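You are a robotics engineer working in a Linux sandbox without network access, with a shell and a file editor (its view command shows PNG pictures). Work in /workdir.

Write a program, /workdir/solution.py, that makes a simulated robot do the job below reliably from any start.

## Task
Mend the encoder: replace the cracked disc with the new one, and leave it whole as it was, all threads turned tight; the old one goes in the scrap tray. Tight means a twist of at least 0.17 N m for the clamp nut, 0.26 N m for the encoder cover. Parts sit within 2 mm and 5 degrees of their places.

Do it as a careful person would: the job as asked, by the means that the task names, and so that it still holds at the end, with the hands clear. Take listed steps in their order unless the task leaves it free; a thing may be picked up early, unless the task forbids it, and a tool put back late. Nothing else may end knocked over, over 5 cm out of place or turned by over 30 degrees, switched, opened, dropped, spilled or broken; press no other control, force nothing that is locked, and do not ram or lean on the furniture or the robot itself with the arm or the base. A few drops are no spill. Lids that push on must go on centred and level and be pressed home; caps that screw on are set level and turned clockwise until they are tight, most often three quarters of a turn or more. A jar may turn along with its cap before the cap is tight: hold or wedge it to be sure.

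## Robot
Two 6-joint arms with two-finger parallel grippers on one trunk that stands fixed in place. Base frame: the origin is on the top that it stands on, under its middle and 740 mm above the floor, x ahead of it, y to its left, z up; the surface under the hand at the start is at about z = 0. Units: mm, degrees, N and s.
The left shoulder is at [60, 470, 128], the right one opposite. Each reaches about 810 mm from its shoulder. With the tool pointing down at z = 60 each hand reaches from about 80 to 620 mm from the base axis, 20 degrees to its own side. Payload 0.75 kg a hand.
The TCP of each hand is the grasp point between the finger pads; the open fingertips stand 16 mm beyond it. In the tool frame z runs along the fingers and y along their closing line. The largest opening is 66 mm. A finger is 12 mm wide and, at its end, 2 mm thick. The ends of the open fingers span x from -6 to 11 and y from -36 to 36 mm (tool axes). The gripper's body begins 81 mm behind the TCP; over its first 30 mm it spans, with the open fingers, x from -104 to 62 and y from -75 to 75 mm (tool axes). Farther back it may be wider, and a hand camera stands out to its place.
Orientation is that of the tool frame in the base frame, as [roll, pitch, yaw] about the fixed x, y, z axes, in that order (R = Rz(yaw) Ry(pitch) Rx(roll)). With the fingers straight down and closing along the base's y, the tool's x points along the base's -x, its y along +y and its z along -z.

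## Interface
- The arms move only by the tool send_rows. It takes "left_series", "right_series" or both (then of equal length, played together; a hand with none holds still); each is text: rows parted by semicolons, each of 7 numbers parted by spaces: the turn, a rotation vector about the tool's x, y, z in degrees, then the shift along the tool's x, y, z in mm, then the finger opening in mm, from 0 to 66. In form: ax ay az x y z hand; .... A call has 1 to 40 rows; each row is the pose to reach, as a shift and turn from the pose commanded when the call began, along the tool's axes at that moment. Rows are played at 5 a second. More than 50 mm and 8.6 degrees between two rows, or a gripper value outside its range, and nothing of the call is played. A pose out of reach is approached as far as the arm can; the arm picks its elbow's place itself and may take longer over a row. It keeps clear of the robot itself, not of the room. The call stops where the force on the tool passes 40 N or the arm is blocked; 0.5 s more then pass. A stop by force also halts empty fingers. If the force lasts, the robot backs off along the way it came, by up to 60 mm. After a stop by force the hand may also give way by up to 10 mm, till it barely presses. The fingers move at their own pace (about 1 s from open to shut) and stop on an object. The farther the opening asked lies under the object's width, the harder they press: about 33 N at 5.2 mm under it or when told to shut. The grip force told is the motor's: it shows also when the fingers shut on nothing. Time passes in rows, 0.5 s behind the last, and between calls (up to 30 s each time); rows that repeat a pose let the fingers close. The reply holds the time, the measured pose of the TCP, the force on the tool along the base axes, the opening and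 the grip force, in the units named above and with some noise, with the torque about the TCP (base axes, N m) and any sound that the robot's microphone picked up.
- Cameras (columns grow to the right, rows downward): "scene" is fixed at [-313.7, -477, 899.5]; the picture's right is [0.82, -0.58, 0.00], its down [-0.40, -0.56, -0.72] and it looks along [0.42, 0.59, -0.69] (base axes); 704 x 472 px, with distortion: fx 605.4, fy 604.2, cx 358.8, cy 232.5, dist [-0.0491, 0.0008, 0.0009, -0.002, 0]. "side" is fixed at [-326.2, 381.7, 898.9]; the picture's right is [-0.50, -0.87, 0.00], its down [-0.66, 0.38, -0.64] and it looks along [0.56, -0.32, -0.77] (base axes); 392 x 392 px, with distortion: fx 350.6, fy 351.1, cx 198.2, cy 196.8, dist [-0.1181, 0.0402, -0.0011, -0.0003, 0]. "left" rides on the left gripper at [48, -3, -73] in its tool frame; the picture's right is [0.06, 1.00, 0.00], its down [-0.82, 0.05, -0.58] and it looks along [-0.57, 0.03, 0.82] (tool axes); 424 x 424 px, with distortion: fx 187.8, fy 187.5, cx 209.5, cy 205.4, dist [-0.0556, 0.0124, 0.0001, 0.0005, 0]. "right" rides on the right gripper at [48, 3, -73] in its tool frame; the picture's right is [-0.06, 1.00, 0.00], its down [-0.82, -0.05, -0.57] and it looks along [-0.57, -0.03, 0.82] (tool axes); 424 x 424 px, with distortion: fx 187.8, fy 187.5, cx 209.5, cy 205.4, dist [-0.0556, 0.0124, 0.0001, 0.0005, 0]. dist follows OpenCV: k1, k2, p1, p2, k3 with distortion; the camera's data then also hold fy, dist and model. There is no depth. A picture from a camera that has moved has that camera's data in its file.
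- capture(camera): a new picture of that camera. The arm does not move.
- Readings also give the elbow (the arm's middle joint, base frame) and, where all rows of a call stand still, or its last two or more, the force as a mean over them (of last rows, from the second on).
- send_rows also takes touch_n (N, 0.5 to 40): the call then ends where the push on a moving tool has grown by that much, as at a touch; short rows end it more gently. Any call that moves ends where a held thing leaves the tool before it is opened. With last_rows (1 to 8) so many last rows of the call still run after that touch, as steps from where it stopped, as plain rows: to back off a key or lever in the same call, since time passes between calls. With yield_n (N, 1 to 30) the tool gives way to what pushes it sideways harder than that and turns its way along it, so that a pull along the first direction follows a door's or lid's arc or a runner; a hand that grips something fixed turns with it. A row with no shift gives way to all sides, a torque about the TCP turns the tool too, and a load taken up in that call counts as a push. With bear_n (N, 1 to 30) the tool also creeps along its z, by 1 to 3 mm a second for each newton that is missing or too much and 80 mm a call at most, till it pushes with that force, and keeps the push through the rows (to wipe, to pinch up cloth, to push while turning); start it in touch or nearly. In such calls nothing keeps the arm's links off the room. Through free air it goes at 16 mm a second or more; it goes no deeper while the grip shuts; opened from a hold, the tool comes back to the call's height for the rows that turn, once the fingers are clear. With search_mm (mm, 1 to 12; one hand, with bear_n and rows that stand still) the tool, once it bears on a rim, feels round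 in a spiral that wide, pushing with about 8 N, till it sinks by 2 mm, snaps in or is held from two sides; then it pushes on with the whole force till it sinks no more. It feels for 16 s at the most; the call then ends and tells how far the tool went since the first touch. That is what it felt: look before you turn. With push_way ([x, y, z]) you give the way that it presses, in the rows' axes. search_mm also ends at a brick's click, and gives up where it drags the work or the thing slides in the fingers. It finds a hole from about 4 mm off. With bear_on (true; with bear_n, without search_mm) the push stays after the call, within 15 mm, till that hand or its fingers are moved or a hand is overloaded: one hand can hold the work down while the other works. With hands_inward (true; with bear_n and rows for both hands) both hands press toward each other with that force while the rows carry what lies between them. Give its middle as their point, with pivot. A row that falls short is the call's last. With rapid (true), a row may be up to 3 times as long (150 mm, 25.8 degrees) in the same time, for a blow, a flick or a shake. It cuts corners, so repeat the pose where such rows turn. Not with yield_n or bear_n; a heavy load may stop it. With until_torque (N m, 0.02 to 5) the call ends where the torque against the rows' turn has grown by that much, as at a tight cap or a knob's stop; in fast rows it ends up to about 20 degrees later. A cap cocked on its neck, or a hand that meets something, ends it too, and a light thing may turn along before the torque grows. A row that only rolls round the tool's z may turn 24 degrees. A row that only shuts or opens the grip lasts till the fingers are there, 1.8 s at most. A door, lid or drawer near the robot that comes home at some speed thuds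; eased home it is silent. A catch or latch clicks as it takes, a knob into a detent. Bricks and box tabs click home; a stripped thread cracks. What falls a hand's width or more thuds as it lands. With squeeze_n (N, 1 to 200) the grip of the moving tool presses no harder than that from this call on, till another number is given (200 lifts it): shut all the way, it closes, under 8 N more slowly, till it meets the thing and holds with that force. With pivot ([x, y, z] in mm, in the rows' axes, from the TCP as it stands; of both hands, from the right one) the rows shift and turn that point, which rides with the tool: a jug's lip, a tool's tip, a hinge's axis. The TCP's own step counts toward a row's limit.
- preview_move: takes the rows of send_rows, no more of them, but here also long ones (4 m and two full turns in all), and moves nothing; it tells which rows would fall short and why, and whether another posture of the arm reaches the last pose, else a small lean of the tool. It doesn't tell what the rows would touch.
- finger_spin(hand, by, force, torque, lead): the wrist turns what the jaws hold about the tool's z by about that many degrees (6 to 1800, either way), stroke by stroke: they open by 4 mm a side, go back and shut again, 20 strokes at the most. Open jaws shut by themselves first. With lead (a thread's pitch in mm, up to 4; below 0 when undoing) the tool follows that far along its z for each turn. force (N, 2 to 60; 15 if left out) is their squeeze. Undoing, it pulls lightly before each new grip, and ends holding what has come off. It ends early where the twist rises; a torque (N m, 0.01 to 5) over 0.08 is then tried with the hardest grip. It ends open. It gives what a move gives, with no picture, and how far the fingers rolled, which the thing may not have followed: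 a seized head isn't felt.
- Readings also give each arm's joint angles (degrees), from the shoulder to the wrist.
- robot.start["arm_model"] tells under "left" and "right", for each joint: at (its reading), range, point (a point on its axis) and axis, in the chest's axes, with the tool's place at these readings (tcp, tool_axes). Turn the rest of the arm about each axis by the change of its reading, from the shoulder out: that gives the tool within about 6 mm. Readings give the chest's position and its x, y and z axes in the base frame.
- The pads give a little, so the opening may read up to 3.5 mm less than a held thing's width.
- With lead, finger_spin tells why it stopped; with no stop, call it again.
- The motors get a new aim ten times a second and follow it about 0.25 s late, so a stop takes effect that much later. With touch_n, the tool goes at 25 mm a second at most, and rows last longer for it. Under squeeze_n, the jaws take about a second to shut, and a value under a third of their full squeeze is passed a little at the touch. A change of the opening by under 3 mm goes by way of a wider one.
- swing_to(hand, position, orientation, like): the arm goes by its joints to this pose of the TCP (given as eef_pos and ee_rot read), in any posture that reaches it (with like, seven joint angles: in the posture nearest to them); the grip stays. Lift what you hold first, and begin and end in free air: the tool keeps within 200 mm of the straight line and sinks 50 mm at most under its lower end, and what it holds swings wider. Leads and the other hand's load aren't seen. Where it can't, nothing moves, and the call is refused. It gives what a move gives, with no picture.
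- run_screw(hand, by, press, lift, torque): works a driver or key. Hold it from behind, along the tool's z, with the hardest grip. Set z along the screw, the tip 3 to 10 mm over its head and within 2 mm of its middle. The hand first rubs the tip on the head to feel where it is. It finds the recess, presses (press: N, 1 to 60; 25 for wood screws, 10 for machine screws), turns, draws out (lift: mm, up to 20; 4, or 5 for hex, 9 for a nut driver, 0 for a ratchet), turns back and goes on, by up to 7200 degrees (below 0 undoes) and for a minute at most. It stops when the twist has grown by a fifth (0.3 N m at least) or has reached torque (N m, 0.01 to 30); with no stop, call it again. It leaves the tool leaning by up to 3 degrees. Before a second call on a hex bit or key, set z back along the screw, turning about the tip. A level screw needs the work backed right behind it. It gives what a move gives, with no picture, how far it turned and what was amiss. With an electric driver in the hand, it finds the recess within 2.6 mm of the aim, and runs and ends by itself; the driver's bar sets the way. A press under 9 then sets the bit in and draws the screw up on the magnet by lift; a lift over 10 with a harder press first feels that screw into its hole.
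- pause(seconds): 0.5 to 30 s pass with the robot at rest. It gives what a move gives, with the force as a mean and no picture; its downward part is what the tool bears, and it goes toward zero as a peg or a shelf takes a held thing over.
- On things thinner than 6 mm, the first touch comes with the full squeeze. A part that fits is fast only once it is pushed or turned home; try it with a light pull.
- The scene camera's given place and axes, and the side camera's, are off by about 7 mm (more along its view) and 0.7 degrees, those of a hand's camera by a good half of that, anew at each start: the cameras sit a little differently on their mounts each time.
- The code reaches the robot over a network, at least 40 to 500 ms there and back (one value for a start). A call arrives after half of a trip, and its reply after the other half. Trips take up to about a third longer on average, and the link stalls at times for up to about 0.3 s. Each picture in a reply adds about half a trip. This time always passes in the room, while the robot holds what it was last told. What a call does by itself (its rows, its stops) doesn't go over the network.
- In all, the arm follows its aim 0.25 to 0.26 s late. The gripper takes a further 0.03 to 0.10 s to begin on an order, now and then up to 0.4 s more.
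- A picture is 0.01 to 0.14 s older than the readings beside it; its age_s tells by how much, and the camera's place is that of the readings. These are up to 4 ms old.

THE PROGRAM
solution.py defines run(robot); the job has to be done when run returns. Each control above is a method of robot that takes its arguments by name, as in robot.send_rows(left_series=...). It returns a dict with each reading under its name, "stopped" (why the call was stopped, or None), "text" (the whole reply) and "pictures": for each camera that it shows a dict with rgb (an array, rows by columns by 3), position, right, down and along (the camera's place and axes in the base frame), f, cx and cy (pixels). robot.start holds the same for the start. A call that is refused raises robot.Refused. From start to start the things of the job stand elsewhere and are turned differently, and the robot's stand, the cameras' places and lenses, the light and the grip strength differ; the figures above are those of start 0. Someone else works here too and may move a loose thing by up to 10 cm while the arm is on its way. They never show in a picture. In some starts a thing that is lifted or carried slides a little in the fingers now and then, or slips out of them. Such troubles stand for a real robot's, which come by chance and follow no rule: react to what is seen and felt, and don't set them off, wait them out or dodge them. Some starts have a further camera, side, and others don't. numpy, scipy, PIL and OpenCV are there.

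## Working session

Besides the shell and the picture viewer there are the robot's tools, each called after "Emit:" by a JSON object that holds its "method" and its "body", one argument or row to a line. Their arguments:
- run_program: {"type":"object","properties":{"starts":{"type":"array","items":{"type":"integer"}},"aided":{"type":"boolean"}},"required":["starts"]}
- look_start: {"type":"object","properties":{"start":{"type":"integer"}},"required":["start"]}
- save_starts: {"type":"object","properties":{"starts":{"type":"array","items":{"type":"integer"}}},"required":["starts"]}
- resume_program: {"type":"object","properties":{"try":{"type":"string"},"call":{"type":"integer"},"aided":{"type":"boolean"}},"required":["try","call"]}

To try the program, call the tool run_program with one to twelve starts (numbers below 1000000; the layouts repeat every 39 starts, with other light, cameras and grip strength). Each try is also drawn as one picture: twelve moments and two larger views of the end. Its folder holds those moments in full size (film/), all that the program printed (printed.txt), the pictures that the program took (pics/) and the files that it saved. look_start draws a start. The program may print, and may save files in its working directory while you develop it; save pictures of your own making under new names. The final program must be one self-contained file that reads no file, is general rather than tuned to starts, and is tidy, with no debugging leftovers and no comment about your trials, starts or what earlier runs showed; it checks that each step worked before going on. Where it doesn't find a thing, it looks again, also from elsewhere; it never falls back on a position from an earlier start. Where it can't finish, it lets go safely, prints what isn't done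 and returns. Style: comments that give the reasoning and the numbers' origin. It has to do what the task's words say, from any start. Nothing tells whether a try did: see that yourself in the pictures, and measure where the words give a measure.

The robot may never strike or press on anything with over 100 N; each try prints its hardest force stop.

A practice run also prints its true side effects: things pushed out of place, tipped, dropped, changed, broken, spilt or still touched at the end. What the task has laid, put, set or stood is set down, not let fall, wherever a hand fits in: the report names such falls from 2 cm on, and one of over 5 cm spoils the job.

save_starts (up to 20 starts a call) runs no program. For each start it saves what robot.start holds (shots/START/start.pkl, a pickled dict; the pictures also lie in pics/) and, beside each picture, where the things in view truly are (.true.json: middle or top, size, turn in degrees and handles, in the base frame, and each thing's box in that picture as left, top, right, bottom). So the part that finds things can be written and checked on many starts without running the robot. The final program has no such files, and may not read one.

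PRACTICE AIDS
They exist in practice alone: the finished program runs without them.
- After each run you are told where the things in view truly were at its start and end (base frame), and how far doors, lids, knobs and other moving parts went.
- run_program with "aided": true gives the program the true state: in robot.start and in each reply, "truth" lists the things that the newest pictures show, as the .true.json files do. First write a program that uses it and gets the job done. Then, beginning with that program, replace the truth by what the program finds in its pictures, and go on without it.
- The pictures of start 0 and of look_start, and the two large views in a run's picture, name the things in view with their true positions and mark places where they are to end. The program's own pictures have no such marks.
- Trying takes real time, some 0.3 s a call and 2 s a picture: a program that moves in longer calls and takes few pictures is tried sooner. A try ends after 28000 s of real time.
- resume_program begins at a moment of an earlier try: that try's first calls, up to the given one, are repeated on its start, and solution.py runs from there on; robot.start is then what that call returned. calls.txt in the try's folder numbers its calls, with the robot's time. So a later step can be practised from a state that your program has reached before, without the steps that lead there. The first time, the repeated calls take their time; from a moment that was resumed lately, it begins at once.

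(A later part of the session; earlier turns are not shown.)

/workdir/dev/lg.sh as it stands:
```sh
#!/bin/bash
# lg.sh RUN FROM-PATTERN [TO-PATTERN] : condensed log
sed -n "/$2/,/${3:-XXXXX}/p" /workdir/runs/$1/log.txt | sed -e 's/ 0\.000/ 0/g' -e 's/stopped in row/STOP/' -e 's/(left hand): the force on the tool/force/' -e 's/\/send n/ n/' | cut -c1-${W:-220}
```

```bash
cd /workdir && dev/lg.sh 020_start0 '=== scrap' | grep -v 'move/go\|move miss\|see_encoder HOUS m=0.[89]\|open n\|grip_fitted/roll\|see_fitted' | head -210
```

```text
=== scrap old disc (call 144)
=== fetch old disc (call 144)
      height old disc 67.52
      height old disc 67.18
c156 t284.6 grip/close_on n3 [0.000 0 0 0 0 0 0]  [178.3, 136.0, 89.9] q6 -2.5 F [0.1, -1.1, -0.3] Mz -0.01 w 20.7 33.2  
=== lift old disc (call 156)
   truth cracked disc [175.0, 139.0, 118.0] tilt 0 yaw -90.0
c157 t287.4 lift/go n10 [-0.085 -0.128 -0.019 -0.232 0.608 -42.993 0]  [178.9, 135.1, 131.6] q6 -2.5 F [-0.1, 0.4, -2.6] Mz 0.01 w 20.7 33.0  
   truth cracked disc [175.0, 138.0, 160.0] tilt 0 yaw -90.0
   fit p32 see_held OLD m=0.79 at [173.99 131.07 150.19] d [0.39 0.01 0.18] rot [-0.36  0.86  0.  ] tilt 0.8
      in hand [ 3.39  0.01 21.68] [-0.36 -0.86  0.  ]
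   truth cracked disc [193.0, -12.0, 190.0] tilt 30 yaw -97.0
   truth cracked disc [197.0, -28.0, 188.0] tilt 30 yaw -96.0
   truth cracked disc [198.0, -28.0, 188.0] tilt 30 yaw -96.0
   tray [210. -82.]
=== set_down old disc [208.43 -76.22   2.01] 0 (call 163)
   truth cracked disc [193.0, -10.0, 186.0] tilt 29 yaw -96.0
   truth cracked disc [194.0, -4.0, 161.0] tilt 2 yaw -94.0
   truth cracked disc [212.0, -69.0, 60.0] tilt 1 yaw -93.0
   fit p34 see_held OLD m=0.67 at [208.19 -75.01  49.29] d [ 0.74 -0.07 -0.67] rot [-0.09  0.52 -0.  ] tilt 0.8
      in hand [ 4.13 -0.06 21.01] [-0.45 -1.38  0.  ]
   truth cracked disc [213.0, -74.0, 42.0] tilt 2 yaw -94.0
   truth cracked disc [212.0, -70.0, 36.0] tilt 1 yaw -94.0
   truth cracked disc [213.0, -72.0, 12.0] tilt 0 yaw -93.0
c170 t308.8 lower/go n16 [0.044 0.963 0.143 1.770 -1.465 46.410 0] {'touch_n': 8} [214.9, -76.3, 25.4] q6 -3.0 F [0.2, -0.5, 0.6] Mz -0.03 w 20.7 32.9 STOP 13 force changed by as much as was asked; the commanded pose now
   truth cracked disc [214.0, -74.0, 12.0] tilt 0 yaw -93.0
c171 t310.8 lower/go n7 [0.242 -0.025 0.487 0.143 -2.705 11.038 0] {'touch_n': 8} [215.6, -78.3, 25.5] q6 -3.1 F [1.0, -6.2, 2.9] Mz -0.01 w 20.7 32.5 STOP 6 force changed by as much as was asked; the commanded pose now 
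c173 t314.5 let_go/go n7 [-0.167 -1.588 -0.565 -2.942 4.161 -59.614 37.000]  [215.3, -77.2, 71.8] q6 -3.1 F [-0.4, -0.1, -2.8] Mz -0.06 w 36.9 0.2  
   fit p35 fit_lying OLD m=0.78 at [209.64 -80.93  -1.79] d [-0.03 -2.17 -2.97] rot [ 0.63  0.63 -0.  ] tilt 0.9
=== fetch new disc (call 174)
   fit p36 fit_lying DISC m=0.77 at [169.47 332.52  -1.41] d [-0.53  0.52  0.58] rot [ 0.27 -0.36 -0.  ] tilt 0.5
   fit p36 fit_lying DISC m=0.34 at [472.15 -99.7   -1.41] d [ 0.15 -1.7   0.58] rot [ 0.19 -0.34 -0.  ] tilt 0.4
   fit p36 fit_lying DISC m=0.21 at [224.57 204.63  -2.08] d [-1.43 -1.37 -0.09] rot [2.14 0.81 0.  ] tilt 2.3
c181 t327.9 travel/roll n4 [0 0 -60.417 0 0 -0.000 37]  [170.4, 341.4, 169.3] q6 56.4 F [0.2, 0.2, -2.6] Mz -0.05 w 36.9 0.0  
   fit p37 fit_lying DISC m=0.91 at [170.06 332.82  -0.65] d [0.59 0.3  0.76] rot [-0.33  0.78  0.  ] tilt 0.4
   fit p38 fit_lying DISC m=0.94 at [169.89 332.86  -0.31] d [-0.16  0.04  0.33] rot [ 0.16  0.13 -0.  ] tilt 0.6
   truth new disc [169.0, 337.0, 8.0] tilt 0 yaw -102.0
c189 t339.6 grip/close_on n3 [0.000 0 0 0 0 0 0]  [175.8, 338.4, 21.9] q6 55.4 F [-2.5, 0.7, -0.5] Mz 0.0 w 20.7 33.3  
=== lift new disc (call 189)
   truth new disc [171.0, 337.0, 33.0] tilt 1 yaw -101.0
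c190 t341.8 lift/go n7 [0.711 -0.726 -0.225 -2.318 -1.018 -28.778 0]  [177.9, 338.1, 46.7] q6 55.2 F [-1.4, -0.9, -3.5] Mz -0.01 w 20.7 32.2  
   truth new disc [172.0, 340.0, 156.0] tilt 1 yaw -101.0
   fit p39 see_held DISC m=0.82 at [173.46 334.84 148.48] d [0.96 0.05 0.18] rot [-0.25  0.22  0.  ] tilt 0.3
      in hand [ 3.96  0.05 21.68] [-0.25 -0.22  0.  ]
=== put_on new disc (call 192)
   truth new disc [175.0, 139.0, 157.0] tilt 0 yaw 179.0
   truth new disc [175.0, 137.0, 151.0] tilt 1 yaw 178.0
   fit p40 see_held DISC m=0.72 at [173.51 130.26 141.85] d [ 0.29  0.1  -0.14] rot [-0.49 -0.88 -0.  ] tilt 1.1
      in hand [ 4.25  0.15 21.54] [-0.75  0.66  0.  ]
   fit p40 see_encoder HOUS m=1.00 at [173.08 133.93  -1.92] d [-0.26  0.39 -0.96] rot [ 0.02 -0.08  0.06] tilt 0.1
   truth new disc [174.0, 141.0, 120.0] tilt 1 yaw 178.0
   truth new disc [174.0, 139.0, 119.0] tilt 1 yaw 179.0
   fit p41 see_held DISC m=0.67 at [172.64 132.07 109.55] d [-0.17 -0.03 -0.07] rot [-0.23  0.9  -0.  ] tilt 1.0
      in hand [ 4.08  0.12 21.46] [-0.97 -0.24 -0.  ]
   fit p41 see_encoder HOUS m=1.00 at [173.22 133.55  -1.52] d [ 0.15 -0.38  0.39] rot [-0.02 -0.1   0.05] tilt 0.1
   truth new disc [174.0, 141.0, 109.0] tilt 1 yaw 179.0
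   truth new disc [175.0, 141.0, 110.0] tilt 1 yaw 179.0
   truth new disc [175.0, 138.0, 111.0] tilt 1 yaw 179.0
   truth new disc [175.0, 138.0, 109.0] tilt 1 yaw 179.0
   truth new disc [174.0, 138.0, 110.0] tilt 1 yaw 179.0
   truth new disc [176.0, 140.0, 111.0] tilt 1 yaw 179.0
   truth new disc [175.0, 140.0, 111.0] tilt 1 yaw 179.0
   fit p42 see_held DISC m=0.68 at [173.19 132.99 101.46] d [-0.01 -0.02  0.04] rot [-0.   -0.01  0.  ] tilt 0.1
      in hand [ 4.07  0.1  21.51] [-0.98 -0.23  0.  ]
   fit p42 see_encoder HOUS m=1.00 at [173.29 133.85  -1.64] d [ 0.07  0.3  -0.11] rot [-0.03 -0.1   0.07] tilt 0.1
   truth new disc [175.0, 140.0, 76.0] tilt 1 yaw 179.0
c207 t369.8 lower/go n17 [0.331 1.420 -0.169 5.195 0.566 48.588 0] {'touch_n': 8} [178.6, 135.2, 90.0] q6 -3.7 F [0.2, 1.1, 1.3] Mz -0.03 w 20.7 32.5 STOP 16 force changed by as much as was asked; the commanded pose now 
c208 t371.7 lower/go n4 [0.124 0.262 -0.021 -0.069 -0.245 4.621 0] {'touch_n': 8} [178.7, 135.2, 90.0] q6 -3.7 F [0.1, 1.1, 0.3] Mz -0.01 w 20.7 33.1 STOP 4 force changed by as much as was asked; the commanded pose now l
c211 t376.5 let_go/go n7 [-0.435 -1.639 -0.365 -3.006 2.620 -55.994 37.000]  [180.0, 136.8, 139.1] q6 -3.5 F [0.5, 0.2, -3.8] Mz -0.05 w 36.9 0.1  
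      height new disc 67.85
=== fetch clamp nut (call 212)
   fit p44 fit_lying NUT m=0.36 at [ 480.85 -128.77   -2.55] d [ 2.85  3.23 -0.56] rot [ 0.02  0.02 -0.  ] tilt 0.0
   fit p44 fit_lying NUT m=0.51 at [171.84 260.43  -1.13] d [1.84 0.43 0.86] rot [-0.    0.01  0.  ] tilt 0.0
   fit p44 fit_lying NUT m=0.31 at [256.46 -49.81  -2.81] d [-3.54  2.19 -0.82] rot [-0.06  0.01  0.  ] tilt 0.1
   fit p45 fit_lying NUT m=0.91 at [170.98 259.81  -3.41] d [-1.02 -0.19 -1.42] rot [-0.04 -0.11 -0.  ] tilt 0.1
   fit p45 fit_lying NUT m=0.10 at [ 38.49 136.19  -2.77] d [ 4.49  4.19 -0.78] rot [-0.04 -0.06 -0.  ] tilt 0.1
   fit p45 fit_lying NUT m=0.37 at [168.11 -48.23  -2.17] d [ 0.11 -0.23 -0.19] rot [-0.   -0.05  0.  ] tilt 0.1
   fit p46 fit_lying NUT m=0.89 at [171.84 259.36  -1.07] d [ 0.85 -0.45  2.34] rot [ 0.2   0.02 -0.  ] tilt 0.2
   fit p47 fit_lying NUT m=0.83 at [171.9  259.44  -0.81] d [0.07 0.07 0.26] rot [-0.49  0.06  0.  ] tilt 0.3
c228 t400.9 grip/close_on n3 [0.000 0 0 0 0 0 0]  [174.5, 264.3, 18.8] q6 -3.2 F [0.2, -3.7, -0.7] Mz 0.03 w 23.7 33.0  
=== lift clamp nut (call 228)
   truth clamp nut [172.0, 267.0, 36.0] tilt 0 yaw 3.0
c229 t403.1 lift/go n7 [-0.207 -1.102 -0.559 -5.385 2.722 -29.301 0]  [174.7, 266.1, 44.9] q6 -3.2 F [-0.3, -0.2, -3.7] Mz 0.01 w 23.7 32.9  
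   truth clamp nut [173.0, 268.0, 164.0] tilt 1 yaw 3.0
   fit p48 see_held NUT m=0.95 at [173.34 261.5  154.37] d [ 1.19 -0.1  -0.13] rot [-0.19  0.06 -0.  ] tilt 1.2
      in hand [ 1.19 -0.1  18.37] [-0.19 -0.06  0.  ]
=== put_on clamp nut (call 231)
   truth clamp nut [174.0, 264.0, 166.0] tilt 2 yaw 154.0
c232 t408.7 travel/roll n8 [0 0 -150.407 0 0 -0.000 0.0]  [177.4, 266.8, 174.8] q6 146.8 F [0.8, -1.6, 0.0] Mz -0.05 w 23.7 33.5  
   truth clamp nut [178.0, 140.0, 163.0] tilt 0 yaw 144.0
   truth clamp nut [173.0, 140.0, 152.0] tilt 0 yaw 144.0
   fit p49 see_held NUT m=0.81 at [170.48 133.92 140.93] d [ 0.4   0.1  -0.12] rot [-0.21  1.63  0.  ] tilt 1.5
      in hand [ 1.59 -0.   18.25] [-0.4  -1.69  0.  ]
   truth clamp nut [172.0, 140.0, 123.0] tilt 1 yaw 143.0
   fit p50 see_held NUT m=0.80 at [169.59 134.35 112.1 ] d [ 0.11  0.06 -0.12] rot [-0.27  0.16 -0.  ] tilt 0.5
      in hand [ 1.7   0.06 18.13] [-0.67 -1.84  0.  ]
   truth clamp nut [174.0, 138.0, 122.0] tilt 2 yaw 143.0
   fit p51 see_held NUT m=0.82 at [171.07 132.51 111.44] d [-0.    0.07  0.01] rot [-0.24  0.08 -0.  ] tilt 0.7
      in hand [ 1.7   0.13 18.14] [-0.91 -1.92 -0.  ]
   truth clamp nut [175.0, 139.0, 113.0] tilt 2 yaw 143.0
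   truth clamp nut [175.0, 140.0, 112.0] tilt 2 yaw 143.0
   truth clamp nut [174.0, 140.0, 112.0] tilt 2 yaw 143.0
   fit p52 see_held NUT m=0.80 at [171.08 133.78 101.36] d [-0.    0.01  0.  ] rot [-0.06 -0.13 -0.  ] tilt 0.6
      in hand [ 1.69  0.14 18.15] [-0.98 -1.79 -0.  ]
   truth clamp nut [175.0, 140.0, 102.0] tilt 5 yaw 142.0
c244 t424.0 lower/go n8 [-0.250 -0.732 -0.013 -1.144 -2.298 21.054 0] {'touch_n': 8} [177.4, 139.7, 111.5] q6 148.3 F [0.5, -1.9, -1.8] Mz -0.02 w 23.7 32.4 STOP 6 force changed by as much as was asked; the commanded pos
   truth clamp nut [175.0, 140.0, 103.0] tilt 5 yaw 142.0
c245 t425.6 lower/go n4 [0.008 0.125 0.026 2.111 3.647 4.729 0] {'touch_n': 8} [177.2, 139.7, 111.7] q6 148.7 F [1.6, 0.9, 0.2] Mz -0.08 w 23.7 32.8  
   truth clamp nut [175.0, 140.0, 101.0] tilt 0 yaw 142.0
=== screw_home clamp nut (call 246)
      height clamp nut 91.12
c252 t434.9 grip/close_on n3 [0.000 0 0 0 0 0 0]  [177.3, 139.7, 109.4] q6 147.2 F [0.3, 3.4, -0.4] Mz -0.04 w 23.7 33.6  
   truth clamp nut [175.0, 140.0, 100.0] tilt 0 yaw -158.0
c253 t438.7 screw_home/roll n15 [0 0 300.000 0 0 4.042 0.0] {'until_torque': 0.15} [177.0, 139.6, 108.4] q6 -152.0 F [-1.4, 4.1, 7.2] Mz 0.08 w 23.7 33.3  
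      height clamp nut 90.05
c259 t449.1 grip/close_on n3 [0.000 0 0 0 0 0 0]  [177.5, 140.2, 110.7] q6 147.4 F [0.0, 1.2, -1.0] Mz 0.02 w 23.7 33.0  
   truth clamp nut [175.0, 140.0, 99.0] tilt 0 yaw -96.0
c260 t452.9 screw_home/roll n15 [0 0 300.000 0 0 1.042 0.0] {'until_torque': 0.15} [176.9, 140.0, 109.7] q6 -152.1 F [0.3, 0.8, 0.3] Mz 0.07 w 23.7 33.2  
      height clamp nut 89.17
c265 t461.6 grip/close_on n3 [0.000 0 0 0 0 0 0]  [177.2, 140.0, 106.9] q6 147.7 F [1.0, 0.4, 4.5] Mz -0.04 w 23.4 33.2  
   truth clamp nut [175.0, 140.0, 98.0] tilt 0 yaw -36.0
c266 t466.2 screw_home/roll n15 [0 0 300.000 0 0 1.042 0.0] {'until_torque': 0.15} [176.8, 139.7, 105.8] q6 -151.6 F [0.7, 2.2, 2.8] Mz 0.04 w 23.4 33.0  
      height clamp nut 87.91
c271 t475.1 grip/close_on n3 [0.000 0 0 0 0 0 0]  [177.1, 138.1, 107.7] q6 147.7 F [0.8, -2.3, 0.8] Mz -0.01 w 23.4 32.9  
   truth clamp nut [175.0, 140.0, 97.0] tilt 0 yaw 24.0
c272 t478.9 screw_home/roll n15 [0 0 300.000 0 0 1.042 0.0] {'until_torque': 0.15} [178.6, 138.7, 106.7] q6 -151.5 F [-0.1, 0.6, 0.4] Mz 0.09 w 23.4 32.9  
      height clamp nut 87.06
c277 t487.8 grip/close_on n3 [0.000 0 0 0 0 0 0]  [177.7, 140.7, 104.1] q6 147.2 F [2.0, -0.1, 3.7] Mz -0.07 w 23.4 32.7  
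   truth clamp nut [175.0, 140.0, 96.0] tilt 0 yaw 86.0
c278 t492.4 screw_home/roll n15 [0 0 300.000 0 0 1.042 0.0] {'until_torque': 0.15} [176.4, 140.3, 103.1] q6 -151.9 F [0.0, 0.6, 3.9] Mz 0.09 w 23.4 33.2  
      height clamp nut 85.86
c284 t502.7 grip/close_on n3 [0.000 0 0 0 0 0 0]  [177.4, 139.6, 105.5] q6 147.3 F [-1.5, 4.3, -0.3] Mz 0.02 w 23.4 32.9  
   truth clamp nut [175.0, 140.0, 95.0] tilt 0 yaw 147.0
c285 t506.5 screw_home/roll n15 [0 0 300.000 0 0 1.042 0.0] {'until_torque': 0.15} [177.3, 139.6, 104.6] q6 -151.9 F [-3.0, 6.2, -0.5] Mz 0.07 w 23.4 32.8  
      height clamp nut 84.88
c293 t519.7 grip/close_on n3 [0.000 0 0 0 0 0 0]  [177.1, 139.5, 104.0] q6 147.0 F [0.1, 2.6, 0.4] Mz 0.08 w 24.0 32.6  
   truth clamp nut [175.0, 140.0, 94.0] tilt 0 yaw -153.0
c294 t523.5 screw_home/roll n15 [0 0 300.000 0 0 1.042 0.0] {'until_torque': 0.15} [177.4, 139.3, 103.1] q6 -152.8 F [-0.6, 3.4, 1.3] Mz 0.04 w 24.0 32.8  
      height clamp nut 83.64
c302 t536.7 grip/close_on n3 [0.000 0 0 0 0 0 0]  [177.1, 138.7, 103.8] q6 146.9 F [-2.7, 3.3, 0.2] Mz 0.04 w 23.4 33.0  
   truth clamp nut [175.0, 140.0, 93.0] tilt 0 yaw 134.0
c303 t538.7 screw_home/roll n15 [0 0 300.000 0 0 1.042 0.0] {'until_torque': 0.15} [178.4, 139.4, 103.5] q6 59.5 F [1.1, 1.1, 0.1] Mz -0.19 w 23.4 32.8 STOP 7 (left hand): the torque grew by the amount asked; the command
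=== tighten clamp nut (call 303)
      height clamp nut 83.70
c310 t553.7 grip/close_on n3 [0.000 0 0 0 0 0 0]  [176.1, 139.7, 102.9] q6 57.0 F [-0.5, 4.8, 0.3] Mz 0.01 w 23.4 33.2  
c312 t556.1 tighten/roll n1 [0 0 4.000 0 0 -0.000 40.4]  [176.5, 137.9, 103.3] q6 53.9 F [-0.3, 0.7, -0.3] Mz 0.1 w 40.5 0.0  
c313 t557.3 tighten/roll n1 [0 0 4.000 0 0 -0.000 40.4]  [176.4, 138.3, 103.0] q6 49.5 F [-0.1, 2.8, 0.4] Mz 0.02 w 40.5 0.0  
c314 t558.3 tighten/roll n1 [0 0 4.000 0 0 -0.000 40.4]  [176.7, 137.6, 103.2] q6 46.1 F [-0.3, 0.3, -1.6] Mz 0.05 w 40.5 0.1  
c315 t559.4 tighten/roll n1 [0 0 4.000 0 0 -0.000 40.4]  [176.6, 138.2, 103.0] q6 41.8 F [-1.5, 4.1, -0.8] Mz 0.05 w 40.5 0.1  
c316 t560.4 tighten/roll n1 [0 0 4.000 0 0 -0.000 40.4]  [176.7, 137.4, 103.3] q6 38.1 F [-0.6, 1.8, 0.5] Mz 0.05 w 40.5 0.1  
      height clamp nut 83.81
c320 t565.3 grip/close_on n3 [0.000 0 0 0 0 0 0]  [176.5, 140.1, 101.5] q6 37.0 F [1.0, -5.2, -0.4] Mz -0.04 w 23.4 33.0  
c321 t566.3 tighten/roll n1 [0 0 4.000 0 0 -0.000 0.0]  [176.5, 140.2, 101.5] q6 33.3 F [-0.5, -3.8, 0.5] Mz 0.26 w 23.4 32.8  
c322 t567.3 tighten/roll n1 [0 0 4.000 0 0 -0.000 0.0]  [176.5, 140.2, 101.5] q6 29.4 F [-0.1, -2.8, 0.8] Mz 0.33 w 23.4 33.4  
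c323 t568.3 tighten/roll n1 [0 0 4.000 0 0 -0.000 0.0]  [176.1, 140.5, 101.5] q6 25.5 F [1.5, -2.5, -0.5] Mz 0.3 w 23.4 32.9  
c324 t569.3 tighten/roll n1 [0 0 4.000 0 0 -0.000 0.0]  [176.0, 140.7, 101.5] q6 21.3 F [-0.1, -3.8, 0.7] Mz 0.39 w 23.4 33.0  
>>> clamp nut: 0.35 N m
c326 t572.9 let_go/go n7 [0.119 -0.532 0.168 -1.624 -1.004 -48.667 40.400]  [177.4, 142.1, 147.3] q6 20.5 F [-0.1, -1.4, -3.3] Mz 0.02 w 40.5 0.1  
      height clamp nut 84.56
=== fetch cover (call 327)
   fit p64 fit_lying COVER m=0.69 at [ 24.04 165.69  -0.01] d [-1.96 -0.31  1.97] rot [-0.45 -0.19  0.  ] tilt 0.5
   fit p64 fit_lying COVER m=0.09 at [  0.7  169.94  -2.58] d [ 4.7  -2.06 -0.59] rot [-0.06  0.12 -0.  ] tilt 0.1
   fit p64 fit_lying COVER m=0.15 at [283.53  96.81  -1.46] d [3.53 0.81 0.53] rot [-0.09  0.07  0.  ] tilt 0.1
   truth encoder cover [27.0, 230.0, 28.0] tilt 0 yaw -147.0
   fit p65 fit_lying COVER m=0.01 at [ 22.63 169.37   0.01] d [-1.41  3.68  0.03] rot [-0.02 -0.01 -0.  ] tilt 0.5
>>> Trouble: the cover is no longer where it was
=== back_off (call 334)
c336 t586.6 back_off/go n7 [-0.164 -1.349 0.254 -1.808 -0.221 -53.564 66.000]  [27.1, 171.4, 140.1] q6 -2.3 F [-0.2, -0.8, -3.4] Mz 0.07 w 63.6 0.1  
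c337 t588.2 back_off/go n4 [0.037 0.002 0.089 0.284 0.877 -30.884 66.000]  [27.4, 173.8, 170.2] q6 -2.4 F [1.0, -0.3, -2.6] Mz -0.01 w 63.6 0.0  
=== fetch cover (call 337)
   fit p66 fit_lying COVER m=0.83 at [ 24.61 225.48   0.26] d [-1.39  1.48  2.24] rot [0.19 0.22 0.  ] tilt 0.3
   fit p66 fit_lying COVER m=0.03 at [ -1.69 219.47  -2.72] d [ 2.31 -2.53 -0.73] rot [0.21 0.07 0.  ] tilt 0.2
   fit p66 fit_lying COVER m=0.15 at [-101.69 -167.63   -1.91] d [-1.69  0.37  0.07] rot [-0.01  0.05 -0.  ] tilt 0.0
   fit p67 fit_lying COVER m=0.81 at [ 24.16 225.09  -0.2 ] d [-0.45 -0.39 -0.45] rot [-0.63 -0.06 -0.  ] tilt 0.5
   fit p68 fit_lying COVER m=0.72 at [ 24.3  224.7   -0.59] d [ 0.14 -0.39 -0.39] rot [-0.26  0.04  0.  ] tilt 0.7
   truth encoder cover [28.0, 230.0, 28.0] tilt 0 yaw -148.0
c347 t600.1 grip/close_on n3 [0.000 0 0 0 0 0 0]  [29.9, 229.4, 48.0] q6 -2.7 F [0.9, -3.1, -0.1] Mz 0.01 w 47.1 33.5  
=== lift cover (call 347)
   truth encoder cover [27.0, 232.0, 53.0] tilt 0 yaw -148.0
c348 t602.3 lift/go n7 [-0.151 -0.936 0.007 -4.149 0.827 -29.524 0]  [29.8, 231.5, 73.0] q6 -2.9 F [0.4, 1.1, -5.4] Mz 0.02 w 47.1 33.1  
   truth encoder cover [26.0, 235.0, 151.0] tilt 0 yaw -148.0
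   fit p69 see_held COVER m=0.78 at [ 23.36 229.46 122.81] d [-0.85 -0.03 -1.02] rot [ 0.22 -0.18  0.  ] tilt 0.4
      in hand [-0.85 -0.03 47.48] [0.22 0.18 0.  ]
=== put_on cover (call 350)
   truth encoder cover [26.0, 235.0, 153.0] tilt 0 yaw 1.0
c351 t607.4 travel/roll n8 [0 0 -149.682 0 0 -0.000 0.0]  [29.3, 232.9, 172.8] q6 146.3 F [0.4, 0.6, -3.3] Mz -0.03 w 47.1 32.7  
   truth encoder cover [173.0, 140.0, 152.0] tilt 1 yaw 30.0
   truth encoder cover [174.0, 140.0, 134.0] tilt 0 yaw 29.0
   fit p70 see_held COVER m=0.79 at [171.21 134.61 104.45] d [-0.29  0.12 -0.13] rot [-0.22 -0.79 -0.  ] tilt 0.7
      in hand [-1.14  0.09 47.36] [-0.    0.98 -0.  ]
   fit p70 see_encoder HOUS m=1.00 at [171.54 133.88  -1.19] d [-1.78 -0.28  0.6 ] rot [ 0.08  0.25 -0.03] tilt 0.3
   truth encoder cover [173.0, 141.0, 104.0] tilt 1 yaw 29.0
   truth encoder cover [174.0, 140.0, 104.0] tilt 0 yaw 29.0
   fit p71 see_held COVER m=0.76 at [170.89 134.86  74.35] d [-0.12 -0.01 -0.08] rot [ 0.04 -0.35  0.  ] tilt 0.9
      in hand [-1.26  0.09 47.27] [0.04 1.32 0.  ]
   truth encoder cover [175.0, 138.0, 94.0] tilt 1 yaw 29.0
   truth encoder cover [174.0, 140.0, 91.0] tilt 1 yaw 29.0
   truth encoder cover [174.0, 141.0, 94.0] tilt 1 yaw 29.0
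   truth encoder cover [174.0, 139.0, 96.0] tilt 1 yaw 29.0
   fit p72 see_held COVER m=0.77 at [171.25 133.61  66.76] d [-0.01  0.02 -0.01] rot [-0.03 -0.05 -0.  ] tilt 0.2
      in hand [-1.27  0.1  47.26] [0.01 1.37 0.  ]
   truth encoder cover [174.0, 140.0, 96.0] tilt 1 yaw 29.0
   fit p73 see_held COVER m=0.78 at [171.11 133.9   66.53] d [ 0.14 -0.05  0.01] rot [ 0.1   0.27 -0.  ] tilt 0.4
      in hand [-1.14  0.06 47.28] [0.11 1.1  0.  ]
   truth encoder cover [175.0, 140.0, 97.0] tilt 1 yaw 29.0
   truth encoder cover [175.0, 141.0, 96.0] tilt 1 yaw 29.0
   truth encoder cover [174.0, 139.0, 96.0] tilt 1 yaw 29.0
   fit p74 see_held COVER m=0.79 at [170.73 133.74  66.25] d [-0.   -0.03 -0.03] rot [ 0.09 -0.03  0.  ] tilt 0.5
      in hand [-1.14  0.03 47.25] [0.2  1.13 0.  ]
   truth encoder cover [175.0, 140.0, 94.0] tilt 1 yaw 29.0
```

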